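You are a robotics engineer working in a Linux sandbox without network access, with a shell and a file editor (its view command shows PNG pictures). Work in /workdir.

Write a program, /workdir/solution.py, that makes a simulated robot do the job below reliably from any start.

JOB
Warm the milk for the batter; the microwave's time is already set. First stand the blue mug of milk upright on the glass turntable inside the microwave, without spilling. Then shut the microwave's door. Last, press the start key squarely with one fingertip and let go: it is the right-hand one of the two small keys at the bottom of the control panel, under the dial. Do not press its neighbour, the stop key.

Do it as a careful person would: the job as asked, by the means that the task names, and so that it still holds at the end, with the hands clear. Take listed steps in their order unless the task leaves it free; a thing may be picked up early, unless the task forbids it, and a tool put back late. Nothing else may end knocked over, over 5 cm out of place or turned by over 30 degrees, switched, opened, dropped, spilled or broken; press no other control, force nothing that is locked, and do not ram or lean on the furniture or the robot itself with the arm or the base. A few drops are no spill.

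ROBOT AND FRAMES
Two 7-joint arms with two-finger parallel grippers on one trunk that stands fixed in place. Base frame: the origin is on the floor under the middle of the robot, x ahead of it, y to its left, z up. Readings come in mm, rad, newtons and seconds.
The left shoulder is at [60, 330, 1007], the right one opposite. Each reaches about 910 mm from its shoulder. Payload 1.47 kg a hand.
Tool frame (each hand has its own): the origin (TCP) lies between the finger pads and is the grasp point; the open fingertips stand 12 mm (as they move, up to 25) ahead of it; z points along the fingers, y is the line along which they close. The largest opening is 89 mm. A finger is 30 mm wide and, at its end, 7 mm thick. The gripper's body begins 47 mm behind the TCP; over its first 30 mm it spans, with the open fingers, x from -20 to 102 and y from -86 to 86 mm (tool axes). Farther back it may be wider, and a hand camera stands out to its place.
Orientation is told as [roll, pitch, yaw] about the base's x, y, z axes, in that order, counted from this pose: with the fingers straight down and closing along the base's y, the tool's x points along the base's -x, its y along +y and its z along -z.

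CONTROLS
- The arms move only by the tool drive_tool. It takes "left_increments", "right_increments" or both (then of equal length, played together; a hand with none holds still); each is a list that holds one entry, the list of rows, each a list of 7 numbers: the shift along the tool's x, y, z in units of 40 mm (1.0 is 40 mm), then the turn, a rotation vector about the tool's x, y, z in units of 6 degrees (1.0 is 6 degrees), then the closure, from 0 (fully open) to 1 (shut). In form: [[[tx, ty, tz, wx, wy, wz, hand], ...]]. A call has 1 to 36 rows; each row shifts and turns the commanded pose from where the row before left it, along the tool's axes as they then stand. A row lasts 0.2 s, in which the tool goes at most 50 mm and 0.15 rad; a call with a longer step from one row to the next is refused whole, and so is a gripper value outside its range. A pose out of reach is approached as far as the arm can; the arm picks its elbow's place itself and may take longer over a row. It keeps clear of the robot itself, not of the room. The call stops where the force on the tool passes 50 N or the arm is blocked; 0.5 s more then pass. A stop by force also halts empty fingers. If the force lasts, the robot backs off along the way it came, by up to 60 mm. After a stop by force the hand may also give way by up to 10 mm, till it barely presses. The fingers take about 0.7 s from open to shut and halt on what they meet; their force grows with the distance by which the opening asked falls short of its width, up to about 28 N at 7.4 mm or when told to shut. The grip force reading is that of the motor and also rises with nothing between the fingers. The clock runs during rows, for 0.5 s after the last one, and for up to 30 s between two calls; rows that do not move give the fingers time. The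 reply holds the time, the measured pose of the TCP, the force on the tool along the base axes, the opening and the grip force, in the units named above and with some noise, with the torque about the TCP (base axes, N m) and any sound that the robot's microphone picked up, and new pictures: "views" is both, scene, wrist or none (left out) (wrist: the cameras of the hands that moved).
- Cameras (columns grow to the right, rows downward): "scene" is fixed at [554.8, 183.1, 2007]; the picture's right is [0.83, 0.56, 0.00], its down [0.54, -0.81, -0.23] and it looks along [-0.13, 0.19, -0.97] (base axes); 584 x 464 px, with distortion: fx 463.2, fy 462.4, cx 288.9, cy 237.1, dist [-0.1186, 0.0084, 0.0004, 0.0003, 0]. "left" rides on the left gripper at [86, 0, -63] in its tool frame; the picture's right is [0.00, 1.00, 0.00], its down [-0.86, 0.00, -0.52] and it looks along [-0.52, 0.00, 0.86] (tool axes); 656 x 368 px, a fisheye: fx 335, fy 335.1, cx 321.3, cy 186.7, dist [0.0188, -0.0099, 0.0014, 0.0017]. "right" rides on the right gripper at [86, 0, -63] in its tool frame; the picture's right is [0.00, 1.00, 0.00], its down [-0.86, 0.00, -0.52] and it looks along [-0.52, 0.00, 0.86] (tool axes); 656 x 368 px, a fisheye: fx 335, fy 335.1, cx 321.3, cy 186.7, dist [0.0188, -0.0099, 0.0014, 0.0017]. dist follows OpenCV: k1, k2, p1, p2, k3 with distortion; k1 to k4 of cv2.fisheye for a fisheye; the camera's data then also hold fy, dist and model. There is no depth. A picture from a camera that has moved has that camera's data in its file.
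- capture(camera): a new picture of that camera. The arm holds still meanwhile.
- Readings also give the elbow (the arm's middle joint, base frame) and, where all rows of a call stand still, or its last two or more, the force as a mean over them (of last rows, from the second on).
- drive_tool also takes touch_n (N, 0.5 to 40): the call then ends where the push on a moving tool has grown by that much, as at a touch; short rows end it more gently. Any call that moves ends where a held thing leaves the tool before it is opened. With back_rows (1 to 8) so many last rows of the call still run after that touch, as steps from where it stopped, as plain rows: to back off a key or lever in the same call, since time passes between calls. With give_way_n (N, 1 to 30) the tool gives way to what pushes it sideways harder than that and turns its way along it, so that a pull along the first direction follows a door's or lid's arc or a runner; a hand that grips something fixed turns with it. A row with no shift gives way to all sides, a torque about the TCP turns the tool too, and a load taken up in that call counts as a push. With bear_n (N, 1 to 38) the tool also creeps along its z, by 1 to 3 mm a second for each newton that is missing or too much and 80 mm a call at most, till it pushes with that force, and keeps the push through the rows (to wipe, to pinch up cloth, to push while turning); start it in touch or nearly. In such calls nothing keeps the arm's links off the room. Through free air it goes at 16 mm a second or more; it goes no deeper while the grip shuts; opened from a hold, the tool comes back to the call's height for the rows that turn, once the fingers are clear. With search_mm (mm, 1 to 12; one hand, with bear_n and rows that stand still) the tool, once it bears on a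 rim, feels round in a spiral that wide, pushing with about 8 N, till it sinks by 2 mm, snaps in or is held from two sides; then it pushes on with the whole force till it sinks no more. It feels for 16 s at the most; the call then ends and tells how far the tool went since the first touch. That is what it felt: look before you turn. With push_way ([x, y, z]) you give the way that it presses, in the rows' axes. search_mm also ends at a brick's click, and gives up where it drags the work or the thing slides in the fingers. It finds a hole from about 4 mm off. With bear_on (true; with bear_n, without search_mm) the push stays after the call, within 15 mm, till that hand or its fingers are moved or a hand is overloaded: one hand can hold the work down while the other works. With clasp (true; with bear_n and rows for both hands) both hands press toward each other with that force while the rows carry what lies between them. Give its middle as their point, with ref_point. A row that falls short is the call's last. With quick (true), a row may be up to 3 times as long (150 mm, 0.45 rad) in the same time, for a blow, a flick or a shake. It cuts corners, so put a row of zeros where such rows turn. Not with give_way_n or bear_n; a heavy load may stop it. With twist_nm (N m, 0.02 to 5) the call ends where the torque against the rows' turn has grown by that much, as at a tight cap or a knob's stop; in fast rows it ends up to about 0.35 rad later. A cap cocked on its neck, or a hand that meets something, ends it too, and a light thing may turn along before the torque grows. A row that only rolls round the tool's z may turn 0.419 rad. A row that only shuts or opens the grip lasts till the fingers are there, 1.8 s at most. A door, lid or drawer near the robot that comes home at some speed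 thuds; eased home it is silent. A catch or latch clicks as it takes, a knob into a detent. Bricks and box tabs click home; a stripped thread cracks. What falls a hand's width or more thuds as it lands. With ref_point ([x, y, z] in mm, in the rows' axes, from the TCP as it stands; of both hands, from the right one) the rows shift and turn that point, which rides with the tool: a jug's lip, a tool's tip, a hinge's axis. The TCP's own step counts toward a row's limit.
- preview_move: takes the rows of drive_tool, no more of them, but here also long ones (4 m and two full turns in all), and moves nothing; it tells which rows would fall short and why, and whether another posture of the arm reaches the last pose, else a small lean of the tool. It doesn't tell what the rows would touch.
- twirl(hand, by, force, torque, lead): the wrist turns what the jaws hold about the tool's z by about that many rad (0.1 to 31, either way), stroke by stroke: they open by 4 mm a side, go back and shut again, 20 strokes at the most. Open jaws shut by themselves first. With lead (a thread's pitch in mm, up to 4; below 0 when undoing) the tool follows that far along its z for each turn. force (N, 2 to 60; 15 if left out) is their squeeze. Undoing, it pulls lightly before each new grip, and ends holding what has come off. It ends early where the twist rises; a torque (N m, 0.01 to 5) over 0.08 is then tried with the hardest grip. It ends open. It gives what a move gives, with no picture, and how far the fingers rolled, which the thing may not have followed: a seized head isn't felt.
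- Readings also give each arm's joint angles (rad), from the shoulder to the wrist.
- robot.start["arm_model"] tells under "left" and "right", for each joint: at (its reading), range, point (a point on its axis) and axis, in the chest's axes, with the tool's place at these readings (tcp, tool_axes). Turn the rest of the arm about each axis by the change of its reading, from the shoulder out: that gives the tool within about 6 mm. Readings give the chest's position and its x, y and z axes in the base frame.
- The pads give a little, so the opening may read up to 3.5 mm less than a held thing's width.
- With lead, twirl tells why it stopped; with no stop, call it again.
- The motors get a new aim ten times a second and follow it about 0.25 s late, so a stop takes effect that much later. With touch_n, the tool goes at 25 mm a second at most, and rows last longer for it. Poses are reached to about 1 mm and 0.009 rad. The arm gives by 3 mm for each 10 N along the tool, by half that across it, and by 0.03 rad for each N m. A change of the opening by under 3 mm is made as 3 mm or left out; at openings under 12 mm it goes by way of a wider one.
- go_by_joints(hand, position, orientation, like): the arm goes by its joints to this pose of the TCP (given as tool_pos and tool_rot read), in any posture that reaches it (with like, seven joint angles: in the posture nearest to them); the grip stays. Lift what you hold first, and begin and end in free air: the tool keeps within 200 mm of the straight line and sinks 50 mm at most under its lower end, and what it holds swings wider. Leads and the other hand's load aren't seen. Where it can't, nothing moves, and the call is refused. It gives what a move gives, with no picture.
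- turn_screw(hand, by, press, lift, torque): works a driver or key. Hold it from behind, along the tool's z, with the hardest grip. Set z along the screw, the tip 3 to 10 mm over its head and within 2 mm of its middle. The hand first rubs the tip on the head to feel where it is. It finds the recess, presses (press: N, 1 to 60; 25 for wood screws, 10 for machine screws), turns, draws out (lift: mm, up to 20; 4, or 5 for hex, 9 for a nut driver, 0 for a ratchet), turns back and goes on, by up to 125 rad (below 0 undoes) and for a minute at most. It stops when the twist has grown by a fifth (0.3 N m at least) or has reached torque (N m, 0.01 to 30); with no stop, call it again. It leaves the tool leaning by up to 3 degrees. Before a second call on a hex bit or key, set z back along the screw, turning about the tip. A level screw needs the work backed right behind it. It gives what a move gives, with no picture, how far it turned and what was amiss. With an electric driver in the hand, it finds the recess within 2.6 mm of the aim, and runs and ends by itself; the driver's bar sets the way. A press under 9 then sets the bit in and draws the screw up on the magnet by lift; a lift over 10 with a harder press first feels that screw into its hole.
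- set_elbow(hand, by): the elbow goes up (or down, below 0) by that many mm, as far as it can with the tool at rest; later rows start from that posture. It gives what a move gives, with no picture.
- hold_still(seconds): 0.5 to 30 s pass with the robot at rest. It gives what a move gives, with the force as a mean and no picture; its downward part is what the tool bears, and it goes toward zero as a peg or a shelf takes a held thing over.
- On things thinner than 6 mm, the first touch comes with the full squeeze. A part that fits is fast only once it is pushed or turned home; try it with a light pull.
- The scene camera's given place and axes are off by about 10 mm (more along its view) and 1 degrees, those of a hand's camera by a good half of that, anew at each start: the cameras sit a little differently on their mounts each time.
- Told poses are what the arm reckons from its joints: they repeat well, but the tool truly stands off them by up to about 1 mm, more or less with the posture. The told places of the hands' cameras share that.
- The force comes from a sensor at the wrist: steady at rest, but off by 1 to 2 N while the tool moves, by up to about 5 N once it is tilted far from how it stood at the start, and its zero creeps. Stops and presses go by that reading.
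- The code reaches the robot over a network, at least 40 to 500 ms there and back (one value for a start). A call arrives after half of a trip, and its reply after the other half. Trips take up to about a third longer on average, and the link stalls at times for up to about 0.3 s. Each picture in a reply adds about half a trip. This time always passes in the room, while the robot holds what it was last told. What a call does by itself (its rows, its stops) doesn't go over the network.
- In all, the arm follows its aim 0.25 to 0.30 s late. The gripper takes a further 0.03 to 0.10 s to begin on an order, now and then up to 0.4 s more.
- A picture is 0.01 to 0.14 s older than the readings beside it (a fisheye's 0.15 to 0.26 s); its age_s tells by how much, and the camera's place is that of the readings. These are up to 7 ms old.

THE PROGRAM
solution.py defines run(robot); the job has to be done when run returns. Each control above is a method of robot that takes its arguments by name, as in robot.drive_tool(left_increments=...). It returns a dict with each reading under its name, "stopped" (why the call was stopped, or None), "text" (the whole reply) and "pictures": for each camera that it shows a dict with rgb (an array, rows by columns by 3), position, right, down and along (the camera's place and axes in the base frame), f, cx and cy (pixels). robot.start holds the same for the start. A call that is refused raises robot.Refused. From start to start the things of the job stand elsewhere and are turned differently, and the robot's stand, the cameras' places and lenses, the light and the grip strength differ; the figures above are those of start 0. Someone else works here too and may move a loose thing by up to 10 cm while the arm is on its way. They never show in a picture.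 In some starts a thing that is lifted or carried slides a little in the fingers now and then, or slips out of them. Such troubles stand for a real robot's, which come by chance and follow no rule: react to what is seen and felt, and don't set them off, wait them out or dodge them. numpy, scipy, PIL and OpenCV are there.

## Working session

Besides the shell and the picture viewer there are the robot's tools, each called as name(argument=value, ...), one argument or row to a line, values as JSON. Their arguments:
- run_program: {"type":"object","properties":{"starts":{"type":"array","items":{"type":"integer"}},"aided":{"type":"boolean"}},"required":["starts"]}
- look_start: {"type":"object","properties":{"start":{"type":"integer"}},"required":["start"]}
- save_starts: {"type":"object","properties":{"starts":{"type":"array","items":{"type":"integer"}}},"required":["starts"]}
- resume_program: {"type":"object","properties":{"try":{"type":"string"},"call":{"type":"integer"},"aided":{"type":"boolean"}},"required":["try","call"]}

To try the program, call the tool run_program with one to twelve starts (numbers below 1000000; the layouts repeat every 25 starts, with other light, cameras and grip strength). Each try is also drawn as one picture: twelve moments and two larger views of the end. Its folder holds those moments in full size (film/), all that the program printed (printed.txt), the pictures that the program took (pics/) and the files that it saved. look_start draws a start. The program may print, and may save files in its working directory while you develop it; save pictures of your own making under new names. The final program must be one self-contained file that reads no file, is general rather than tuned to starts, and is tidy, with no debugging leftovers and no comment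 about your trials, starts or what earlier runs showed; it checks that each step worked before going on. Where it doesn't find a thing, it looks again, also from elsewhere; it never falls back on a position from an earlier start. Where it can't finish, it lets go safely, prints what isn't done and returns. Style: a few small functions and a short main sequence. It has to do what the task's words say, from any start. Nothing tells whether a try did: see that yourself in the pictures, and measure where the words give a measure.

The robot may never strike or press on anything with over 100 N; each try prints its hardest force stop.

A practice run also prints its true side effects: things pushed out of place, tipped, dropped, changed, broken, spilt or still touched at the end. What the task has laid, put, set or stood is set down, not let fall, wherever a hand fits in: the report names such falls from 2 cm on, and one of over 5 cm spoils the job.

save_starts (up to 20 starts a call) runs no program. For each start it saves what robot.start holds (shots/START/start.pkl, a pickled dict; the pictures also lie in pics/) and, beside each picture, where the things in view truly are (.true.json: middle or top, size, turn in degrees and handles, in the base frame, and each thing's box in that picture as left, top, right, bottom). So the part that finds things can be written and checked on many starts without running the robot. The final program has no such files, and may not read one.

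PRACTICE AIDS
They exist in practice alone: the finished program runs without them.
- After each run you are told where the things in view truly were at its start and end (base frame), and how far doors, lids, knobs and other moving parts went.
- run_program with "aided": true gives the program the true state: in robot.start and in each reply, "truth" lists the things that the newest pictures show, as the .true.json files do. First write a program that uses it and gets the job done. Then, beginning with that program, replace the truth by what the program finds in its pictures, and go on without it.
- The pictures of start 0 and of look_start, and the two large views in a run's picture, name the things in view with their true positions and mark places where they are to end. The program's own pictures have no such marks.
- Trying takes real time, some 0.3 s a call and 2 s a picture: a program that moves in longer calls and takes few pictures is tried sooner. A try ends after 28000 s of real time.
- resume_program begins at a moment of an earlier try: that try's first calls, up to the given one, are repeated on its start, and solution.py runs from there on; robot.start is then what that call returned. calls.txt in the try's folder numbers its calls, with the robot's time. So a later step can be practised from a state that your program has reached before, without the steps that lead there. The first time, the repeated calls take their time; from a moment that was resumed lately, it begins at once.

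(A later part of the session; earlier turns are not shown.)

```bash
cd /workdir; ls; ls dev; wc -l src/*; cat src/10_model.py src/20_plan.py
```

```text
__pycache__
dev
pics
runs
shots
solution.py
src
start0
a.txt
aided1.py
b.txt
base0.py
brief.sh
build.sh
clean_033.py
clean_037.py
common.py
dims.pkl
e1.py
ed.py
fitdims.py
hops.npy
hops.pkl
kin0.py
logs.py
m0.png
m18.png
m9.png
mont.py
montage.py
o1.txt
o2.txt
o3.txt
offline.py
p1.py
peek.py
probe1.py
probe2.py
probe3.py
probe4.py
sheet.py
sol.py
solution_final.py
solution_run016.py
spy.py
t1.py
t10.py
t11.py
t12.py
t13.py
t14.py
t15.py
t16.py
t2.py
t3.py
t4.py
t5.py
t6.py
t7.py
t8.py
t9.py
trace.py
v1.py
v10.py
v11.py
v12.py
v13.py
v14.py
v15.py
v16.py
v17.py
v18.py
v19.py
v2.py
v20.py
v21.py
v22.py
v23.py
v24.py
v25.py
v26.py
v27.py
v3.py
v4.py
v5.py
v6.py
v7.py
v8.py
v9.py
vt.py
w1.py
w2.py
w3.py
w4.py
w5.py
w6.py
z.png
z11.png
z15.png
z21.png
z9.png
za.png
zb.png
zc.png
zd.png
zt0.png
zt1.png
zt2.png
zt7.png
  284 src/10_model.py
  354 src/20_plan.py
  352 src/30_vision.py
  129 src/40_rig.py
  280 src/50_main.py
 1399 total
"""Stand the mug of milk on the microwave's turntable, shut the door and press the start key.

The microwave, its door and the mug are found by matching solid models to the pictures. Each step
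draws many possible tool paths, follows them with a model of either arm and runs the roomiest one.

Lengths are in mm, angles in rad, poses are 4 x 4 matrices. The oven's frame has its origin on the
floor under the door's hinge, x into the oven and y to the left.
"""
from contextlib import suppress
from dataclasses import dataclass

import cv2
import numpy as np
from scipy.ndimage import map_coordinates
from scipy.optimize import least_squares
from scipy.spatial.transform import Rotation

RNG = np.random.default_rng(0)
rad = np.radians


class Failed(Exception):
    """A step could not be done."""


# ---------------------------------------------------------------- poses and solids

def shift(x=0.0, y=0.0, z=0.0):
    offset = np.stack(np.broadcast_arrays(x, y, z), -1)
    pose = np.tile(np.eye(4), offset.shape[:-1] + (1, 1))
    pose[..., :3, 3] = offset
    return pose


def turn(axis, angle):
    i, j = {"x": (1, 2), "y": (2, 0), "z": (0, 1)}[axis]
    pose = np.tile(np.eye(4), np.shape(angle) + (1, 1))
    pose[..., i, i] = pose[..., j, j] = np.cos(angle)
    pose[..., j, i], pose[..., i, j] = np.sin(angle), -np.sin(angle)
    return pose


def upright(x, y, z, yaw):
    return shift(x, y, z) @ turn("z", yaw)


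def yaw_of(pose):
    return np.arctan2(pose[..., 1, 0], pose[..., 0, 0])


def wrap(angle):
    return (angle + np.pi) % (2 * np.pi) - np.pi


def apply(pose, points):
    return points @ np.swapaxes(pose[..., :3, :3], -1, -2) + pose[..., None, :3, 3]


def tool_pose(position, heading, pitch, roll=0.0):
    """The tool along a heading, pitched down and rolled; with no roll its camera is on top."""
    level = turn("y", np.pi / 2) @ turn("z", np.pi)
    return upright(*position, heading) @ turn("y", pitch) @ level @ turn("z", roll)


def box(x, y, z):
    """A solid as a row: middle, half sizes, yaw and the radius that rounds it seen from above."""
    spans = np.array([x, y, z], float)
    return [*spans.mean(1), *np.ptp(spans, axis=1) / 2, 0.0, 0.0]


def cylinder(x, y, z, radius):
    return [x, y, np.mean(z), 0.0, 0.0, np.ptp(z) / 2, 0.0, radius]


def placed(solids, pose):
    moved = np.tile(solids, pose.shape[:-2] + (1, 1))
    moved[..., :3] = apply(pose, solids[:, :3])
    moved[..., 6] += yaw_of(pose)[..., None]
    return moved


def joined(*groups):
    batch = np.broadcast_shapes(*(g.shape[:-2] for g in groups))
    return np.concatenate([np.broadcast_to(g, batch + g.shape[-2:]) for g in groups], -2)


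def gaps(centres, radii, solids):
    """The gap between every ball and every solid, shaped (..., balls, solids)."""
    solids = np.moveaxis(solids.astype(np.float32)[..., None, :, :], -1, 0)
    x, y, z = np.moveaxis(centres.astype(np.float32)[..., None, :], -1, 0)
    x, y, cos, sin = x - solids[0], y - solids[1], np.cos(solids[6]), np.sin(solids[6])

    def corner(a, b):
        outside = np.sqrt(np.maximum(a, 0) ** 2 + np.maximum(b, 0) ** 2)
        return outside + np.minimum(np.maximum(a, b), 0)

    flat = corner(abs(cos * x + sin * y) - solids[3], abs(cos * y - sin * x) - solids[4])
    return corner(flat - solids[7], abs(z - solids[2]) - solids[5]) - radii[:, None]


def ball_gaps(centres, radii, other_centres, other_radii):
    squares = ((centres ** 2).sum(-1)[..., None] + (other_centres ** 2).sum(-1)[..., None, :]
               - 2 * centres @ np.swapaxes(other_centres, -1, -2))
    return np.sqrt(np.maximum(squares, 0)) - radii[:, None] - other_radii


def balls(capsules):
    """Rows of x, y, z and radius that fill capsules given as (one end, other end, radius)."""
    rows = []
    for a, b, radius in capsules:
        count = int(np.ceil(np.linalg.norm(np.subtract(a, b)) / max(radius, 11))) + 1
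        rows += [[*centre, radius] for centre in np.linspace(a, b, count)]
    return np.array(rows)


# ---------------------------------------------------------------- the kitchen and the mug

COUNTER_Z, COUNTER_EDGE = 910.0, -137.0
TURNTABLE = np.array([195.0, -195.0, 962.0])
START_KEY = np.array([-3.0, -453.5, 959.0])
CLOCK = np.array([1.5, -431.0, 1152.0])
DOOR_TOP, DOOR_WIDTH = 1196.0, 373.0
MUG_RADIUS, MUG_HEIGHT = 39.0, 95.0

KITCHEN = np.array([
    box((1, 385), (-486, -377), (924, 1198)),            # control panel
    box((-3, 1), (-470, -393), (950, 968)),              # keys
    box((-22, 1), (-452, -411), (1047, 1087)),           # dial
    box((31, 385), (-377, -363), (924, 1198)),           # right wall of the cavity
    box((31, 385), (-27, 1), (924, 1198)),               # left wall
    box((31, 385), (-377, 1), (1172, 1198)),             # roof
    box((31, 385), (-377, 1), (910, 950)),               # floor
    box((355, 385), (-377, 1), (924, 1198)),             # back
    cylinder(*TURNTABLE[:2], (950, TURNTABLE[2]), 151),
    box((COUNTER_EDGE, 500), (-2000, 20), (0, COUNTER_Z)),
    box((-180, 0), (-2000, 20), (0, 865)),               # handles of the cupboards
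    box((-2000, 500), (295, 600), (0, 2500)),            # side wall
    box((440, 800), (-2000, 600), (0, 2500)),            # back wall
    box((13, 365), (-850, -595), (910, 950)),            # mixer: foot, bowl, head
    cylinder(118, -723, (950, 1101), 102),
    box((15, 420), (-800, -655), (1101, 1262)),
    box((80, 440), (-1150, -820), (910, 1200)),          # bowl's handle and paper towel
])
DOOR = np.array([
    box((0, 28), (-DOOR_WIDTH, 0), (925, DOOR_TOP)),
    box((-46, 0), (-357, -337), (960, 1162)),            # handle
])
MUG = np.array([
    cylinder(0, 0, (0, MUG_HEIGHT), MUG_RADIUS),
    box((MUG_RADIUS, 77), (-7, 7), (20, 87)),            # handle
])
MUG_BALLS = balls([((0, 0, 45), (0, 0, 60), MUG_RADIUS), ((66, 0, 45), (66, 0, 74), 11)])


def door_pose(oven, angle):
    return oven @ turn("z", -np.asarray(angle))


# ---------------------------------------------------------------- the robot's body

SIDE = {"left": -1, "right": 1}
OTHER = {"left": "right", "right": "left"}
SHOULDER = {"left": shift(60, 330, 1007), "right": shift(60, -330, 1007)}
JOINT_OFFSETS = [shift(), shift(), shift(0, 0, 293), shift(52.5), shift(-77.5, 0, 342.5),
                 shift(), shift(-76, 0, 97)]
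FLANGE_TO_TOOL = upright(0, 0, 149.8, np.pi)
CAMERA_MOUNT = shift(86, 0, -63) @ turn("y", rad(-31.2))      # looks along its z, x is up
JOINT_LOW = np.array([-2.85, -1.3, -2.85, 0.6, -2.85, -1.57, -2.85])
JOINT_HIGH = np.array([2.85, 1.85, 2.85, 3.07, 2.85, 2.5, 2.85])
JOINT_RESERVE = 0.07                                          # the joints go this much past those limits
OPEN_GAP, FINGER_THICKNESS = 89.0, 7.5
TRUNK = np.array([
    box((-145, 165), (-475, 475), (600, 742)),           # platform
    cylinder(-100, 0, (742, 1400), 40),                  # mast
    box((-170, 70), (-125, 125), (1370, 1600)),          # head
])
LINK_BALLS = [balls(capsules) for capsules in (          # of the right arm; the left one mirrors it
    [((0, 0, -180), (0, 0, 0), 45), ((15, 15, 0), (15, -15, 0), 54), ((-15, 15, 0), (-15, -15, 0), 54),
     ((0, 60, 0), (0, 60, 0), 52)],
    [((0, 68, 40), (0, 68, 125), 41), ((0, 34, 128), (0, 0, 130), 44), ((0, 0, 170), (0, 0, 170), 42)],
    [((0, 0, -90), (52, 40, 0), 44), ((52, 5, 0), (52, -65, 0), 42)],
    [((-26, -70, 23), (-77, -66, 68), 40), ((-77, -33, 69), (-77, 0, 70), 42),
     ((-77, 0, 110), (-77, 0, 190), 42)],
    [((0, -15, -120), (0, -58, -65), 34), ((0, -56, -30), (0, -54, 0), 37), ((0, -18, 0), (0, 20, 0), 40)],
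    [((-38, 6, 0), (-76, 0, 0), 41), ((-76, 0, 35), (-76, 0, 75), 40)],
)]
LINK_OF_BALL = np.concatenate([[link] * len(rows) for link, rows in enumerate(LINK_BALLS)])
LINK_RADII = np.concatenate(LINK_BALLS)[:, 3]


def fingertip_reach(gap):
    return 25 - 13 * (gap / OPEN_GAP) ** 2


def finger_balls(gap):
    y, tip = (gap + FINGER_THICKNESS) / 2, fingertip_reach(gap)
    return balls([((x, side * y, tip - 4), (x, side * y, tip - 34), 4)
                  for side in (1, -1) for x in (-11, 0, 11)])


def palm_balls(gap):
    """The hand without its fingers: knuckles, body, camera on its stalk and the box opposite."""
    y, tip = gap / 2, fingertip_reach(gap)
    capsules = [((0, -32, -67), (0, 32, -67), 20), ((0, -24, -95), (0, 24, -95), 29),
                ((0, -16, -132), (0, 16, -132), 38), ((88, 0, -68), (88, 0, -68), 21),
                ((70, 0, -85), (40, 0, -112), 9)]
    for side in (1, -1):
        capsules += [((0, side * (y + 11), tip - 46), (0, side * (y + 30), tip - 73), 12),
                     ((0, side * (y / 2 + 12), tip - 58), (0, side * (y / 2 + 12), tip - 58), 10),
                     ((-44, side * 10, -97), (-44, side * 10, -123), 16)]
    return balls(capsules)


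def hand_balls(gap):
    return np.vstack([finger_balls(gap), palm_balls(gap)])


def link_poses(hand, q):
    """The poses of the seven links and the tool, shaped (..., 8, 4, 4)."""
    pose, poses = SHOULDER[hand], []
    for i, offset in enumerate(JOINT_OFFSETS):
        joint = turn("y", q[..., i]) if i % 2 else turn("z", SIDE[hand] * q[..., i])
        pose = pose @ offset @ joint
        poses.append(pose)
    return np.stack(poses + [pose @ FLANGE_TO_TOOL], -3)


def tool_at(hand, q):
    return link_poses(hand, q)[..., 7, :, :]


def link_centres(hand, poses):
    return np.concatenate([apply(poses[..., link, :, :], rows[:, :3] * [1, SIDE[hand], 1])
                           for link, rows in enumerate(LINK_BALLS)], -2)


def arm_balls(hand, q, gap=OPEN_GAP):
    """The centres and radii of the balls that fill an arm with its hand."""
    poses, rows = link_poses(hand, q), hand_balls(gap)
    centres = np.concatenate([link_centres(hand, poses), apply(poses[..., 7, :, :], rows[:, :3])], -2)
    return centres, np.r_[LINK_RADII, rows[:, 3]]


def step_toward(hand, q, goal):
    """One least-motion step of the joints toward a tool pose, and how far off the tool was."""
    lever = 300.0
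    poses = link_poses(hand, q)
    tool = poses[:, 7]
    axes = np.stack([poses[:, i, :3, 1] if i % 2 else SIDE[hand] * poses[:, i, :3, 2]
                     for i in range(7)], 1)
    arms = (tool[:, None, :3, 3] - poses[:, :7, :3, 3]) / lever
    rates = np.concatenate([np.cross(axes, arms), axes], 2)
    twist = Rotation.from_matrix(goal[:, :3, :3] @ np.swapaxes(tool[:, :3, :3], 1, 2)).as_rotvec()
    error = np.hstack([(goal[:, :3, 3] - tool[:, :3, 3]) / lever, twist])
    damped = np.swapaxes(rates, 1, 2) @ rates + 1e-4 * np.eye(6)
    step = (rates @ np.linalg.solve(damped, error[..., None]))[..., 0]
    step /= np.maximum(1, abs(step).max(1, keepdims=True) / 0.4)
    return q + step, np.linalg.norm(error, axis=1) * lever


def follow(hand, q, paths, slack=0.0):
    """Joint angles along tool paths (paths, steps, 4, 4) and the numbers of those that work."""
    alive, track = np.arange(len(q)), np.zeros(paths.shape[:2] + (7,))
    for i in range(paths.shape[1]):
        before = q
        for _ in range(3):
            q, miss = step_toward(hand, q, paths[alive, i])
        inside = ((q > JOINT_LOW - slack) & (q < JOINT_HIGH + slack)).all(1)
        works = inside & (miss < 2) & (abs(q - before).max(1) < 0.3)
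        alive, q = alive[works], q[works]
        track[alive, i] = q
        if not len(alive):
            break
    return track[alive], alive


def postures(hand, goals, near):
    """For each tool pose a posture that tries to reach it, from a random guess or from near."""
    q = RNG.uniform(JOINT_LOW * [0.6, 0.6, 0.6, 1, 1, 1, 1], JOINT_HIGH * [0.6, 0.6, 0.6, 1, 1, 1, 1],
                    (len(goals), 7))
    q[::3] = near + RNG.normal(0, 0.2, q[::3].shape)
    for _ in range(22):
        q = step_toward(hand, np.clip(q, JOINT_LOW + 0.05, JOINT_HIGH - 0.05), goals)[0]
    return q


# ---------------------------------------------------------------- planning

LIFT = 12.0            # how high the mug is carried over what lies under it
RISE = 22.0            # how high it passes over the turntable's edge
STAND_OFF = 90.0       # how far before the mug a grasp begins
KEY_STAND_OFF = 18.0
SHOULDER_DOUBT = 2.0   # a shoulder cannot make way: whatever may just clear it is given a try


@dataclass
class World:
    """What is known of the room and of the arms' postures."""
    oven: np.ndarray
    door: float
    mug: np.ndarray
    q: dict
    rest: dict
    fixtures: np.ndarray
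    views: list
    mounts: dict

    def solids(self):
        """All that stands still: the kitchen (panel and keys first), the trunk, the scene camera."""
        return joined(placed(KITCHEN, self.oven), self.fixtures)

    def all_solids(self):
        mug = [] if self.mug is None else [placed(MUG, self.mug)]
        return joined(self.solids(), placed(DOOR, door_pose(self.oven, self.door)), *mug)


@dataclass
class Options:
    """Tool paths (paths, steps, 4, 4) to choose from, with what a choice has to mind."""
    paths: np.ndarray
    costs: np.ndarray
    gap: float
    movers: np.ndarray     # the door and the mug at each step, as (paths, steps, solids, 8)
    touched: list          # what the fingers are meant to touch, counted through movers and solids


@dataclass
class Plan:
    hand: str
    start: np.ndarray
    path: np.ndarray
    index: int
    cost: float


def crowding(gap, least, scale):
    """A cost that grows as a gap narrows and is infinite under the least one."""
    return np.where(gap < least, np.inf, np.exp(-(np.maximum(gap, least) - least) / scale))


def arm_room(hand, q, gap, solids, other_q):
    """The narrowest gap of an arm's links to the solids, and of the arm to the robot itself."""
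    centres, radii = arm_balls(hand, q, gap)
    rank = np.r_[LINK_OF_BALL, np.full(len(radii) - len(LINK_RADII), 7)]
    room = gaps(centres[..., rank < 7, :], LINK_RADII, solids).min(-1)
    room = np.where(room.min(-1) > -SHOULDER_DOUBT, room[..., LINK_OF_BALL > 0].min(-1), 0)
    bulky = radii > 10
    centres, radii, rank = centres[..., bulky, :], radii[bulky], rank[bulky]
< truncated lines 465-474 >
...movers[index], world.solids())
    finger_room = gaps(apply(path, fingers[:, :3]), fingers[:, 3], solids).min((0, 1))
    finger_room[options.touched] = np.inf
    palm_room = gaps(apply(path, palm[:, :3]), palm[:, 3], solids).min((0, 1))
    return crowding(np.minimum(finger_room, palm_room), 4, 6).sum()


def arm_cost(world, hand, track, options, index):
    """How crowded and how near its joints' limits the arm is along one of the paths."""
    solids = joined(options.movers[index], world.solids())
    room, self_room = arm_room(hand, track, options.gap, solids, world.rest[OTHER[hand]])
    leeway = np.minimum(track - JOINT_LOW, JOINT_HIGH - track).min()
    return (2 * crowding(room.min(), 12, 15) + crowding(self_room.min(), 20, 15)
            + 2 * np.exp(-leeway / 0.13))


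def choose(world, options, tries=2500, shortlist=150):
    """The best of the options with the hand and the posture to begin it in, or None."""
    costs = np.array([cost + hand_cost(world, options, i) if np.isfinite(cost) else cost
                      for i, cost in enumerate(options.costs)])
    best = None
    for hand in SIDE:
        wrists = apply(options.paths, np.array([[0, 0, -247.0]]))[..., 0, :]
        reach = np.linalg.norm(wrists - SHOULDER[hand][:3, 3], axis=-1).max(1)
        usable = np.flatnonzero(np.isfinite(costs) & (reach < 720))
        if not len(usable):
            continue
        picks = np.resize(usable, tries)
        starts = postures(hand, options.paths[picks, 0], world.q[hand])
        tracks, alive = follow(hand, starts, options.paths[picks])
        picks = picks[alive]
        travel = (0.06 * np.linalg.norm(tracks[:, 0] - world.q[hand], axis=1)
                  + 0.12 * np.linalg.norm(world.rest[OTHER[hand]] - world.q[OTHER[hand]]))
        lower_bounds = costs[picks] + travel
        checked = 0
        for k in np.argsort(lower_bounds):
            if best and (lower_bounds[k] > best.cost or checked > shortlist):
                break
            cost = lower_bounds[k] + arm_cost(world, hand, tracks[k], options, picks[k])
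            checked += np.isfinite(cost)
            if cost < (best.cost if best else np.inf):
                best = Plan(hand, tracks[k, 0], options.paths[picks[k]], picks[k], cost)
    return best


def still_fits(world, hand, options, index):
    """Whether one of the paths can be followed from the posture that the arm is really in."""
    tracks, alive = follow(hand, world.q[hand][None], options.paths[[index]], JOINT_RESERVE)
    return len(alive) > 0 and np.isfinite(options.costs[index] + hand_cost(world, options, index)
                                          + arm_cost(world, hand, tracks[0], options, index))


def through(waypoints, steps):
    """Rows of numbers that pass through the waypoints, in so many steps from each to the next."""
    points = [np.stack(np.broadcast_arrays(*point), -1) for point in waypoints]
    points = np.broadcast_arrays(*points)
    legs = [np.linspace(a, b, n + 1)[1:] for a, b, n in zip(points, points[1:], steps)]
    return np.moveaxis(np.concatenate([points[0][None]] + legs), 0, -2)


CARRY_STEPS = [3, 1, 2, 14, 3, 8, 1, 3, 7]
GRASP, LIFTED, IN_LANE, IN_FRONT, RISEN, HOVER, RELEASE = np.cumsum(CARRY_STEPS)[:7]


def grip_pose(way):
    """The tool over the foot of the mug, with x along the tool's heading."""
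    return tool_pose((-way["back"], 0, MUG_HEIGHT - way["depth"]), 0, way["pitch"], way["roll"])


def draw_grasps(world, count, highest_pitch):
    """Random grasps round the mug's body in which the hand misses the handle and the room."""
    draw = lambda low, high: RNG.uniform(low, high, 12 * count)
    pitch = np.minimum(draw(rad(2), highest_pitch), np.pi / 2)
    steep = pitch > rad(65)
    way = dict(pitch=pitch, roll=np.pi * steep * (draw(0, 1) < 0.5), back=draw(0, 6) * np.cos(pitch),
               depth=np.where(pitch < rad(25), draw(28, 42), draw(18, 28)),
               heading=rad(draw(-90, 90)) * np.where(steep, 2, 1))
    tools = upright(*world.mug[:3, 3], yaw_of(world.oven) + way["heading"]) @ grip_pose(way)
    rows = hand_balls(OPEN_GAP)
    room = np.concatenate([gaps(apply(some, rows[:, :3]), rows[:, 3], world.all_solids()).min((1, 2))
                           for some in np.array_split(tools, 12)])
    return {name: values[room > 4][:count] for name, values in way.items()}


def draw_insertions(world, count):
    """Ways to take the mug with a near level hand and stand it on the turntable."""
    way = draw_grasps(world, count, rad(24))
    draw = lambda low, high: RNG.uniform(low, high, len(way["pitch"]))
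    short, aside = 75 * draw(0, 1) ** 2, draw(-15, 15)
    return dict(way, last_heading=rad(draw(-30, 35)), lane=draw(-98, -65), slant=draw(-50, 30),
                x=TURNTABLE[0] - short, y=TURNTABLE[1] + aside, z=TURNTABLE[2] + 0 * short,
                cost=(np.hypot(short, aside) / 45) ** 2)


def draw_regrasps(world, count):
    """Ways to set the mug down nearer to the oven's mouth, its handle turned toward the oven."""
    way = draw_grasps(world, count, rad(105))
    draw = lambda low, high: RNG.uniform(low, high, len(way["pitch"]))
    mug = np.linalg.inv(world.oven) @ world.mug
    swing = wrap(rad(draw(-40, 40)) - yaw_of(mug)) * np.minimum(draw(0.2, 1.6), 1)
    y = np.where(draw(0, 1) < 0.5, draw(-300, -170), mug[1, 3] + draw(0, 1) * (-240 - mug[1, 3]))
    askew = np.maximum(abs(wrap(yaw_of(mug) + swing)) - rad(20), 0)
    return dict(way, last_heading=way["heading"] + swing, lane=draw(-98, -65), slant=0 * y,
                x=draw(-90, -50), y=y, z=COUNTER_Z + 0 * y, cost=(askew / rad(35)) ** 2 + abs(y + 230) / 150)


def carry_options(world, way):
    """The tool's paths for such ways: approach, carry the mug low along the counter, leave."""
    mug = np.linalg.inv(world.oven) @ world.mug
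    (x, y, z), first, last = mug[:3, 3], way["heading"], way["last_heading"]
    goal_x, goal_y, goal_z, lane = way["x"], way["y"], way["z"], way["lane"]
    front_y, inside = goal_y + way["slant"], goal_z > COUNTER_Z
    front_x = np.where(inside, lane, goal_x)
    spots = through([
        (x, y, z, first, STAND_OFF), (x, y, z, first, 0), (x, y, z + LIFT, first, 0),
        (lane, y, z + LIFT, first, 0), (lane, front_y, COUNTER_Z + LIFT, last, 0),
        (front_x, front_y, goal_z + np.where(inside, RISE, LIFT), last, 0),
        (goal_x, goal_y, goal_z + LIFT, last, 0),
        (goal_x, goal_y, goal_z, last, 0), (goal_x, goal_y, goal_z, last, STAND_OFF * (1 - 0.4 * inside)),
        (front_x + 60 * inside, front_y, goal_z + 10, last, STAND_OFF),
    ], CARRY_STEPS)
    foot = world.oven @ upright(*np.moveaxis(spots[..., :4], -1, 0))
    paths = foot @ grip_pose(way)[:, None] @ shift(z=-spots[..., 4])
    mugs = foot @ turn("z", yaw_of(mug) - first)[:, None]
    mugs[:, RELEASE:] = mugs[:, RELEASE, None]
    door = placed(DOOR, door_pose(world.oven, world.door))
    carried = apply(mugs[:, LIFTED + 1:RELEASE], MUG_BALLS[:, :3])
    room = np.array([gaps(centres, MUG_BALLS[:, 3], joined(world.solids(), door)).min()
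                     for centres in carried])
    costs = way["cost"] + crowding(room, 5, 5)
    return Options(paths, costs, OPEN_GAP, joined(placed(MUG, mugs), door), [0])


def door_options(world, last_angle, count):
    """Ways to swing the door to an angle with the shut fingers on its outer face."""
    draw = lambda low, high: RNG.uniform(low, high, count)
    first_angle = world.door
    if last_angle > 0:
        radius, height = draw(170, 320), draw(1160, 1176)
        pitch, roll = rad(draw(10, 90)), rad(90) * RNG.integers(-2, 3, count)
        first = rad(draw(-150, 120))
        last = first + draw(0, 1) * (first_angle - last_angle)
    else:
        radius, height = draw(250, 305), draw(1100, 1176)
        pitch, roll = rad(draw(0, 35)), rad(90) * RNG.integers(-1, 2, count)
        last = rad(draw(-35, 30))
        first = last - draw(0, 1) * first_angle
    spots = through([(first_angle, first, 50), (first_angle, first, 0), (last_angle, last, 0),
                     (last_angle, last, 55)], [2, 20, 2])
    angle, heading, away = np.moveaxis(spots, -1, 0)
    tools = tool_pose((0, -radius[:, None], height[:, None]), heading + angle, pitch[:, None], roll[:, None])
    tools = tools @ shift(z=-fingertip_reach(0))
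    fingers = finger_balls(0)
    centres = apply(tools, fingers[:, :3])
    foremost = np.where(centres[..., 2] < DOOR_TOP, centres[..., 0] + fingers[:, 3], -np.inf).max(-1)
    doors = door_pose(world.oven, angle)
    paths = doors @ shift(-foremost - away) @ tools
    costs = (320 - radius) / 300
    return Options(paths, costs, 0.0, joined(placed(DOOR, doors), placed(MUG, world.mug)), [0])


KEY_STEPS = [9, 3]


def pressing_point(tools):
    """The point of one open fingertip to set on a key's middle: near its foremost corner."""
    tip = np.array([(x, -y - OPEN_GAP / 2, fingertip_reach(OPEN_GAP))
                    for x in (-11, 11) for y in (1, FINGER_THICKNESS - 1)])
    corners = apply(tools, tip)
    weights = 0.1 + np.exp(2 * (corners[..., :1] - corners[..., :1].max(1, keepdims=True)))
    middle = (corners * weights).sum(1) / weights.sum(1)
    return np.c_[corners[..., 0].max(1), middle[:, 1:]]


def key_options(world, count):
    """Ways from a view of the clock to the start key, met head on by one finger of the open hand.

    The hand is rolled, so that it clears the counter and its other finger passes beside the oven.
    """
    draw = lambda low, high: RNG.uniform(low, high, count)
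    leaning = draw(0, 1)
    heading, pitch = rad(draw(-14, 14) * leaning), rad(4 + draw(0, 12) * leaning)
    roll = rad(draw(-50, -22))
    x, y, z = (START_KEY - pressing_point(tool_pose((0, 0, 0), heading, pitch, roll))).T
    gaze = (rad(draw(-40, 40)), rad(draw(-20, 25)), roll * draw(0, 1))
    at_clock = tool_pose(CLOCK, *gaze) @ shift(draw(-25, 25), draw(-50, 50), draw(-190, -100))
    spots = through([(*at_clock[:, :3, 3].T, *gaze), (x - KEY_STAND_OFF, y, z, heading, pitch, roll),
                     (x, y, z, heading, pitch, roll)], KEY_STEPS)
    spots = np.moveaxis(spots, -1, 0)
    paths = world.oven @ tool_pose(spots[:3], *spots[3:])
    movers = placed(DOOR, door_pose(world.oven, np.zeros(paths.shape[:2])))
    panel_and_keys = [len(DOOR), len(DOOR) + 1]
    return Options(paths, (heading ** 2 + pitch ** 2) / rad(7) ** 2, OPEN_GAP, movers, panel_and_keys)


def view_options(world, target, how_far, elevation, count, heading=0.0):
    """Poses from which a hand's camera sees a point of the oven's frame, near the view asked for."""
    off = RNG.normal(0, 1, (3, count))
    how_far = how_far * np.exp(0.17 * off[0])
    heading, elevation = heading + rad(22) * off[1], elevation + rad(10) * off[2]
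    eye = tool_pose(target, heading, elevation) @ shift(z=-how_far) @ turn("y", rad(-6))
    paths = (world.oven @ eye @ np.linalg.inv(CAMERA_MOUNT))[:, None]
    rows = hand_balls(OPEN_GAP)
    room = gaps(apply(paths[:, 0], rows[:, :3]), rows[:, 3], world.all_solids()).min((1, 2))
    sight = apply(world.oven @ eye, np.linspace((0, 0, 0), (0, 0, 0.8), 20) * how_far[:, None, None])
    sight_room = gaps(sight, np.zeros(20), world.all_solids()).min((1, 2))
    costs = (off ** 2).sum(0) / 3 + crowding(room, 45, 20) + crowding(sight_room, 15, 30)
    movers = world.all_solids()[len(world.solids()):]
    return Options(paths, costs, OPEN_GAP, np.tile(movers, (count, 1, 1, 1)), [])


def room_for_door(world, hand, q):
    """The narrowest gap between an arm in this posture and the door on its way shut."""
    swing = placed(DOOR, door_pose(world.oven, np.linspace(0, world.door, 80))).reshape(-1, 8)
    return gaps(*arm_balls(hand, q), swing).min()


def rest_posture(world, hand):
    """A posture with the arm folded up and back, out of the other arm's and the door's way."""
    q = np.tile([0.0, -0.9, 0.0, 1.7, 0.0, -0.5, 0.0], (105, 1))
    q[:, 0], q[:, 6] = np.linspace(-2.6, 2.6, len(q)), np.clip(world.q[hand][6], -1.2, 1.2)
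    centres, radii = arm_balls(hand, q)
    room = gaps(centres, radii, world.all_solids()).min((1, 2))
    swing_room = np.array([room_for_door(world, hand, posture) for posture in q])
    return q[np.argmax(np.minimum(room, 70) + 10 * np.clip(swing_room, -10, 40) - 4 * abs(q[:, 0] + 0.3))]


def free_room(world, hand, q, gap):
    """The narrowest gap round an arm that moves freely, for each posture."""
    solids, rows = world.all_solids(), hand_balls(gap)
    room, self_room = arm_room(hand, q, gap, solids, world.q[OTHER[hand]])
    hand_room = gaps(apply(tool_at(hand, q), rows[:, :3]), rows[:, 3], solids).min((-1, -2))
    return np.minimum(np.minimum(room, self_room), hand_room)


def hops_needed(world, hand, goal, gap):
    """In how many hops to go to a posture nearby, so that the elbow, which strays in each, keeps clear."""
    for count in (1, 2, 3, 5, 8):
        meant = np.linspace(world.q[hand], goal, 6 * count + 1)
        tracks, alive = follow(hand, meant[:-1:6], tool_at(hand, meant[1:].reshape(count, 6, 7)), 1)
        needed = min(free_room(world, hand, meant, gap).min() - 4, 28)
        if len(alive) == count and free_room(world, hand, tracks, gap).min() > needed:
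            break
    return count


def find_route(world, hand, goal, gap, margin=35.0):
    """Postures from the present one to the goal with free straight ways between them, or None."""
    ends = np.array([world.q[hand], goal])
    end_room = free_room(world, hand, ends, gap) - 3

    def is_free(a, b):
        q = np.linspace(a, b, int(abs(b - a).max() / 0.04) + 2)
        from_ends = abs(q[:, None] - ends).max(2)
        needed = np.minimum((end_room + 40 * np.maximum(from_ends - 0.1, 0)).min(1), margin)
        return all((free_room(world, hand, q[k::4], gap) >= needed[k::4]).all() for k in (0, 2, 1, 3)
                   if k < len(q))

    trees, route = [[[ends[0]]], [[ends[1]]]], None
    for attempt in range(1500):
        grown, other = trees[attempt % 2], trees[1 - attempt % 2]
        nearest = lambda tree, q: min(tree, key=lambda branch: ((branch[-1] - q) ** 2).sum())
        if attempt:
            aim = np.clip(ends[RNG.integers(2)] + RNG.normal(0, RNG.uniform(0.2, 1.5), 7),
                          JOINT_LOW, JOINT_HIGH)
            branch = nearest(grown, aim)
            new = branch[-1] + (aim - branch[-1]) / max(1, abs(aim - branch[-1]).max() / 0.7)
            if not is_free(branch[-1], new):
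                continue
            grown.append(branch + [new])
        bridge = nearest(other, grown[-1][-1])
        if is_free(grown[-1][-1], bridge[-1]):
            route = (grown[-1] + bridge[::-1])[::-1 if attempt % 2 else 1]
            break
    if route is None:
        return None
    short, at = [route[0]], 0
    while at < len(route) - 1:
        at = next(k for k in range(len(route) - 1, at, -1) if k == at + 1 or is_free(route[at], route[k]))
        short.append(route[at])
    return short
```

```bash
cd /workdir; cat src/40_rig.py
```

```text
# ---------------------------------------------------------------- moving

FINGERS_DOWN = np.diag([-1.0, 1.0, -1.0])


def rows_along(poses, step, closure):
    """Lists of drive_tool rows through the poses; each list starts and ends gently."""
    moves = np.linalg.inv(poses[:-1]) @ poses[1:]
    twists = Rotation.from_matrix(moves[:, :3, :3]).as_rotvec()
    lengths = np.maximum(np.linalg.norm(moves[:, :3, 3], axis=1), 320 * np.linalg.norm(twists, axis=1))
    marks = np.r_[0, np.cumsum(lengths + 1e-6)]
    calls = int(np.ceil(marks[-1] / step / 32))
    count = int(np.ceil(marks[-1] / step / calls)) + 4
    speeds = np.minimum(np.minimum(np.arange(count), np.arange(count)[::-1]) + 1, 3)
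    shares = np.r_[0, np.cumsum(speeds)] / speeds.sum()
    for call in range(calls):
        at = np.interp((call + shares) / calls * marks[-1], marks, np.arange(len(marks)))
        leg = np.minimum(at.astype(int), len(moves) - 1)
        stops = poses[leg] @ nudge(np.c_[moves[leg, :3, 3], twists[leg]] * (at - leg)[:, None])
        hops = np.linalg.inv(stops[:-1]) @ stops[1:]
        turns = Rotation.from_matrix(hops[:, :3, :3]).as_rotvec(degrees=True)
        yield np.c_[hops[:, :3, 3] / 40, turns / 6, np.full(count, closure)].tolist()


def distance(pose, other):
    return np.linalg.norm(pose[..., :3, 3] - other[..., :3, 3], axis=-1)


class Rig:
    """The robot with its latest readings."""

    def __init__(self, robot):
        self.robot, self.reading, self.clicks = robot, robot.start, 0
        self.closure = {hand: 0.0 for hand in SIDE}
        self.q = {hand: np.array(robot.start[f"{hand}_joint angles"]) for hand in SIDE}

    def note(self, reply):
        self.reading = reply
        self.q.update({hand: np.array(reply[f"{hand}_joint angles"]) for hand in SIDE})
        sounds = [line for line in reply["text"].splitlines() if line.startswith("heard")]
        self.clicks += any("click" in sound for sound in sounds)
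        return reply

    def pose(self, hand):
        pose = shift(*self.reading[f"{hand}_tool_pos"])
        pose[:3, :3] = Rotation.from_euler("xyz", self.reading[f"{hand}_tool_rot"]).as_matrix() @ FINGERS_DOWN
        return pose

    def gap(self, hand):
        return self.reading[f"{hand}_finger_gap"]

    def settle(self):
        self.note(self.robot.hold_still(seconds=0.5))

    def load(self, hand):
        """The downward force on a tool at rest."""
        self.settle()
        return -self.reading[f"{hand}_contact_force"][2]

    def picture(self, camera):
        self.settle()
        return self.robot.capture(camera=camera)["pictures"][camera]

    def drive(self, hand, poses, step=14.0, **options):
        """Move the tool through the poses at so many mm a row; tell why it stopped early, or None."""
        poses = np.concatenate([self.pose(hand)[None], np.reshape(poses, (-1, 4, 4))])
        for rows in rows_along(poses, step, self.closure[hand]):
            reply = self.note(self.robot.drive_tool(**{f"{hand}_increments": [rows]}, **options))
            if reply["stopped"]:
                return reply["stopped"]
        return None

    def retrace(self, hand, poses, **options):
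        """Go back to the first of the poses from wherever along them the tool stands."""
        return self.drive(hand, poses[distance(poses, self.pose(hand)).argmin()::-1], **options)

    def grip(self, hand, closure):
        if closure != self.closure[hand]:
            self.closure[hand] = closure
            self.note(self.robot.drive_tool(**{f"{hand}_increments": [[[0.0] * 6 + [closure]] * 4]}))

    def hop(self, hand, q, slack):
        """Go to a posture nearby: drive the tool there, then swing the elbow into its place."""
        poses = tool_at(hand, np.linspace(self.q[hand], q, 8))
        stopped = self.drive(hand, poses[1:], 40)
        if not stopped and abs(q - self.q[hand]).max() > slack:
            angles = Rotation.from_matrix(poses[-1, :3, :3] @ FINGERS_DOWN).as_euler("xyz")
            with suppress(self.robot.Refused):
                stopped = self.note(self.robot.go_by_joints(
                    hand=hand, position=poses[-1, :3, 3].tolist(), orientation=angles.tolist(),
                    like=q.tolist()))["stopped"]
        if stopped:
            self.retrace(hand, poses, touch_n=10)
            raise Failed(f"the {hand} arm met something ({stopped})")
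        links = link_poses(hand, np.array([q, self.q[hand]]))
        return distance(*links).max() < 45 and abs(q - self.q[hand]).max() < 1

    def stride(self, world, hand, q, slack):
        """Go to a posture nearby in one hop, or in several exact ones where room is scarce."""
        count = hops_needed(world, hand, q, self.gap(hand))
        return all(self.hop(hand, part, slack if count == 1 else 0.03)
                   for part in np.linspace(self.q[hand], q, count + 1)[1:])

    def travel(self, world, hand, goal):
        """Take an empty hand through free air to a posture; tell whether the tool got there."""
        for _ in range(3):
            route = find_route(world, hand, goal, self.gap(hand))
            if route is None:
                break
            stops = [q for a, b in zip(route, route[1:])
                     for q in np.linspace(a, b, int(abs(b - a).max() / 0.6) + 2)[1:]]
            if all(self.stride(world, hand, q, 0.05 if q is stops[-1] else 0.15) for q in stops):
                break
        return distance(self.pose(hand), tool_at(hand, goal)) < 15

    def rest(self, world, hand):
        there = distance(self.pose(hand), tool_at(hand, world.rest[hand])) < 15
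        if not there and not self.travel(world, hand, world.rest[hand]):
            raise Failed(f"the {hand} arm found no way to its rest")

    def begin(self, world, plan, closure=0.0):
        """Rest the other arm and bring the plan's hand to its first pose; tell whether that worked."""
        if plan is None:
            return False
        self.rest(world, OTHER[plan.hand])
        self.grip(plan.hand, closure)
        return self.travel(world, plan.hand, plan.start)
```

```bash
cd /workdir; cat src/50_main.py
```

```text
# ---------------------------------------------------------------- looking

def see(rig, world, camera):
    """A new view, with which the oven's pose and the cameras' mounts are refined."""
    view = View(camera, rig.picture(camera), rig, world.mounts)
    view.screens = screens(world.oven, world.door, world.mug)
    world.views.append(view)
    world.oven, shares = fit_oven(world.views, world.oven, world.mounts, (14, 8, 5, 3))
    view.agreement = shares[-1]
    return view


def look_at(rig, world, target, how_far, elevation, heading=0.0):
    """Take a hand's camera to where it sees a point of the oven's frame; the view, or None."""
    for _ in range(2):
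        plan = choose(world, view_options(world, target, how_far, elevation, 300, heading), 900, 30)
        if rig.begin(world, plan):
            return see(rig, world, plan.hand)
    return None


def find_oven(rig):
    """Find the oven and its door in the first pictures, or else from higher up."""
    pictures = rig.reading["pictures"]
    fixtures = np.vstack([TRUNK, box(*[(c - 60, c + 60) for c in pictures["scene"]["position"]])])
    views, mounts = [], {}
    for _ in range(3):
        mounts.update({camera: np.zeros(6) for camera in MOUNT_PLAY})
        views += [View(camera, pictures[camera], rig, mounts) for camera in MOUNT_PLAY]
        oven, door = search_oven(views)
        for view in views:
            view.screens = screens(oven, door, None)
        oven, shares = fit_oven(views, oven, mounts, (45, 25, 14, 8, 5, 3))
        if np.median(shares[-3:]) > 0.6:
            return World(oven, door_angle(views, oven, door), None, rig.q, {}, fixtures, views, mounts)
        for hand in SIDE:
            rig.drive(hand, shift(z=90) @ rig.pose(hand) @ turn("y", rad(25)), touch_n=6)
        pictures = {camera: rig.picture(camera) for camera in MOUNT_PLAY}
    raise Failed("the microwave was not found")


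def survey(rig, world):
    """Rest the arms, then measure the oven from the front and note where the mug seems to be."""
    world.rest = {hand: rest_posture(world, hand) for hand in SIDE}
    for hand in SIDE:
        rig.rest(world, hand)
    views = [see(rig, world, "scene")]
    for heading, elevation in ((0, 30), (20, 45), (-15, 45)):
        view = look_at(rig, world, (15, -260, 1040), 430, rad(elevation), rad(heading))
        views += [view] if view else []
        if view and view.agreement > 0.7:
            break
    world.door = door_angle(world.views, world.oven, world.door)
    world.rest = {hand: rest_posture(world, hand) for hand in SIDE}
    guess_mug(world, views)


def in_oven(world):
    return world.mug is not None and world.mug[2, 3] > COUNTER_Z + 25


def guess_mug(world, views):
    """Take the mug to be where these views show it best, if they show it at all."""
    sightings = [search_mug(view, world.oven, inside)
                 for view in views if view for inside in {False, in_oven(world)}]
    mug, match = max(sightings, key=lambda sighting: sighting[1], default=(None, 0))
    if match > 0.3:
        world.mug = mug
    return match > 0.3


def inspect_mug(rig, world):
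    """Measure the mug from close by, where it is thought to be; tell whether it stands there."""
    inside = in_oven(world)
    spot = (np.linalg.inv(world.oven) @ world.mug)[:3, 3] + [0, 0, 55]
    view = look_at(rig, world, spot, *((380, rad(20)) if inside else (260, rad(58))))
    mug, match = search_mug(view, world.oven, inside) if view else (None, 0)
    seen = match > (0.8 if inside else 1.1)     # under the oven's lamp the mug looks less blue
    if seen:
        world.mug = upright(*mug[:3, 3], yaw_of(world.mug)) if inside else mug
    return seen


def find_mug(rig, world):
    """Find the mug standing: where it is expected, else from above, else along the counter."""
    if world.mug is not None and inspect_mug(rig, world):
        return
    for y in (None, -250, -650, -450, -900):
        view = see(rig, world, "scene") if y is None else look_at(rig, world, (-20, y, 980), 420, rad(40))
        if guess_mug(world, [view]) and inspect_mug(rig, world):
            return
    raise Failed("the mug was not seen standing")


# ---------------------------------------------------------------- the mug

def plan_carry(world, leniency):
    """A plan that takes the mug onto the turntable, or else nearer to it, and the way that it goes."""
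    fallback = None
    for draw, count, good_enough in ((draw_insertions, 500, 3), (draw_insertions, 1000, 4 + leniency),
                                     (draw_regrasps, 1000, np.inf), (draw_regrasps, 2500, np.inf)):
        ways = draw(world, count)
        plan = choose(world, carry_options(world, ways), 5 * count) if len(ways["x"]) else None
        if plan is not None:
            fallback = plan, {name: values[[plan.index]] for name, values in ways.items()}
            if plan.cost < good_enough:
                break
    if fallback is None:
        raise Failed("no way was found to take the mug")
    return fallback


def aim_at_mug(rig, world, hand, way):
    """Look once more from just before the mug; the options with the way set right, or None."""
    view = see(rig, world, hand)
    mug, match = refine_mug(view, world.mug, in_oven(world))
    if match < 0.75 or distance(mug, world.mug) > 8:
        guess_mug(world, [view, see(rig, world, "scene")])
        return None
    world.mug = mug
    options = carry_options(world, way)
    return options if still_fits(world, hand, options, 0) else None


def sits_well(rig, world, hand, mug_in_hand):
    """Whether the hand's camera shows the mug's rim where it was taken."""
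    view = View(hand, rig.picture(hand), rig, world.mounts)
    sunk, tilt, match = slide_of(view, rig.pose(hand) @ mug_in_hand, rig.pose(hand))
    return match > 0.35 and sunk < 7 and tilt < rad(8)


def carry(rig, world, hand, path, mug_in_hand, empty_load):
    """Carry the mug leg by leg; tell whether it got over its goal. Else it is left over a flat place."""
    entering = (path[HOVER] @ mug_in_hand)[2, 3] > TURNTABLE[2]
    marks = [GRASP, LIFTED, (IN_LANE + IN_FRONT) // 2, IN_FRONT, RISEN, HOVER]
    for start, end in zip(marks, marks[1:]):
        leg = path[start:end + 1]
        if rig.drive(hand, leg[1:], 4 if end == LIFTED else 14):
            if abs(rig.gap(hand) - 2 * MUG_RADIUS) < 4:
                rig.retrace(hand, leg, touch_n=8)
            return False
        if end != HOVER and rig.load(hand) - empty_load < 2:
            return False
        if entering and end in (IN_FRONT, RISEN) and not sits_well(rig, world, hand, mug_in_hand):
            return False
    return True


def set_down(rig, world, hand, mug_in_hand):
    """Lower the mug till it stands, and let go."""
    mug = rig.pose(hand) @ mug_in_hand
    over_turntable = distance(mug, world.oven @ shift(*TURNTABLE)) < 150
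    floor = TURNTABLE[2] if over_turntable else COUNTER_Z
    fall = mug[2, 3] - floor
    if abs(rig.gap(hand) - 2 * MUG_RADIUS) < 4:
        bottom = shift(z=-fall - 8) @ rig.pose(hand)
        if fall < 25 or not rig.drive(hand, shift(z=24) @ bottom, 3, touch_n=5):
            rig.drive(hand, bottom, 1.2, touch_n=5)
    rig.grip(hand, 0.0)
    world.mug = upright(*mug[:2, 3], floor, yaw_of(mug))


def move_mug(rig, world, hand, path):
    """Take the mug along a path. If it sits badly in the fingers, it is set down on the way."""
    arrived = False
    if not rig.drive(hand, path[:GRASP + 1], touch_n=6):
        empty_load = rig.load(hand)
        mug_in_hand = np.linalg.inv(path[GRASP]) @ world.mug
        rig.grip(hand, 1.0)
        try:
            if abs(rig.gap(hand) - 2 * MUG_RADIUS) < 4:
                arrived = carry(rig, world, hand, path, mug_in_hand, empty_load)
        finally:
            set_down(rig, world, hand, mug_in_hand)
    way_out = path[RELEASE + 1:] if arrived else rig.pose(hand) @ shift(z=-65)
    rig.drive(hand, way_out, touch_n=10)


def place_mug(rig, world):
    for attempt in range(12):
        find_mug(rig, world)
        if distance(world.mug, world.oven @ shift(*TURNTABLE)) < 90:
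            return
        plan, way = plan_carry(world, attempt)
        options = aim_at_mug(rig, world, plan.hand, way) if rig.begin(world, plan) else None
        if options is not None:
            move_mug(rig, world, plan.hand, options.paths[0])
    raise Failed("the mug could not be carried into the microwave")


# ---------------------------------------------------------------- the door and the key

def deeper(world, pose, by):
    """A pose shifted toward the back of the oven."""
    return shift(*(by * world.oven[:3, 0])) @ pose


def push_home(rig, world, hand, shut):
    """Press the door into its latch; tell whether a light touch then finds it flush."""
    for force in (22, 38):
        rig.drive(hand, deeper(world, shut, 18), 1.2, touch_n=force)
        rig.drive(hand, deeper(world, shut, -18), 5)
        rig.drive(hand, deeper(world, shut, -4), 1.5, touch_n=3)
        if distance(rig.pose(hand), shut) < 6.5:
            return True
    return False


def push_door(rig, world, angle):
    """Swing the door to an angle with the shut fingers; tell whether it is shut."""
    options = door_options(world, angle, 600)
    plan = choose(world, options)
    if not rig.begin(world, plan, 1.0) or not still_fits(world, plan.hand, options, plan.index):
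        return False
    hand, swing = plan.hand, plan.path[:-2]
    near_shoulder = min(room_for_door(world, side, world.rest[side]) for side in SIDE) < 10
    rig.drive(hand, swing, touch_n=5 if near_shoulder else 12)
    reached = distance(swing, rig.pose(hand)).argmin()
    through_swing = distance(swing[-1], rig.pose(hand)) < 25
    shut = angle == 0 and through_swing and push_home(rig, world, hand, swing[-1])
    rig.drive(hand, plan.path[-1] if through_swing else swing[reached::-1])
    expected = wrap(yaw_of(world.oven) - options.movers[plan.index, reached, 0, 6])
    view = View("scene", rig.picture("scene"), rig, world.mounts)
    world.door = 0.0 if shut else door_angle([view], world.oven, expected)
    if near_shoulder and not through_swing:
        raise Failed("the door meets the robot's shoulder")
    return shut


def shut_door(rig, world):
    if min(room_for_door(world, hand, world.rest[hand]) for hand in SIDE) < -SHOULDER_DOUBT:
        raise Failed("the robot's shoulder stands in the door's swing")
    for halfway in (45, 45, 60, 35, 50, 70, 30, 45):
        if push_door(rig, world, rad(halfway) if world.door > rad(halfway + 12) else 0):
            return
    raise Failed("the door did not latch")


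def press_key(rig, world, plan, force):
    """Press the start key, if the panel is seen where it should be; tell whether the clock changed."""
    hand, planned_for = plan.hand, world.oven
    before = display_patch(see(rig, world, hand), world.oven)
    way_in = plan.path[:KEY_STEPS[0] + 1]
    if not rig.drive(hand, way_in) and see(rig, world, hand).agreement > 0.6:
        near, key = world.oven @ np.linalg.inv(planned_for) @ plan.path[[KEY_STEPS[0], -1]]
        poised = deeper(world, key, -4)
        if not rig.drive(hand, [near, poised], 4, touch_n=4) and distance(rig.pose(hand), poised) < 3:
            rig.drive(hand, deeper(world, key, 8 + 0.3 * force), 0.6, touch_n=force)
        rig.drive(hand, near, 6)
    rig.retrace(hand, way_in)
    views = (View(hand, rig.picture(hand), rig, world.mounts) for _ in range(4))
    return any(before @ display_patch(view, world.oven) < 0.93 for view in views)


def press_start(rig, world):
    for force in (12, 12, 14, 14, 18, 18, 25, 35):
        options, clicks = key_options(world, 1000), rig.clicks
        plan = choose(world, options, 5000)
        if rig.begin(world, plan) and still_fits(world, plan.hand, options, plan.index):
            if press_key(rig, world, plan, force):
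                return
            if rig.clicks > clicks:
                raise Failed("the key clicked, but the clock was not seen to run")
    raise Failed("the start key could not be pressed")


def run(robot):
    rig = Rig(robot)
    steps = {"standing the mug on the turntable": place_mug, "shutting the door": shut_door,
             "pressing the start key": press_start}
    try:
        world = find_oven(rig)
        survey(rig, world)
        for name, step in list(steps.items()):
            step(rig, world)
            del steps[name]
    except (Failed, robot.Refused) as trouble:
        print(f"Not done: {', '.join(steps)}; {trouble}.")
```

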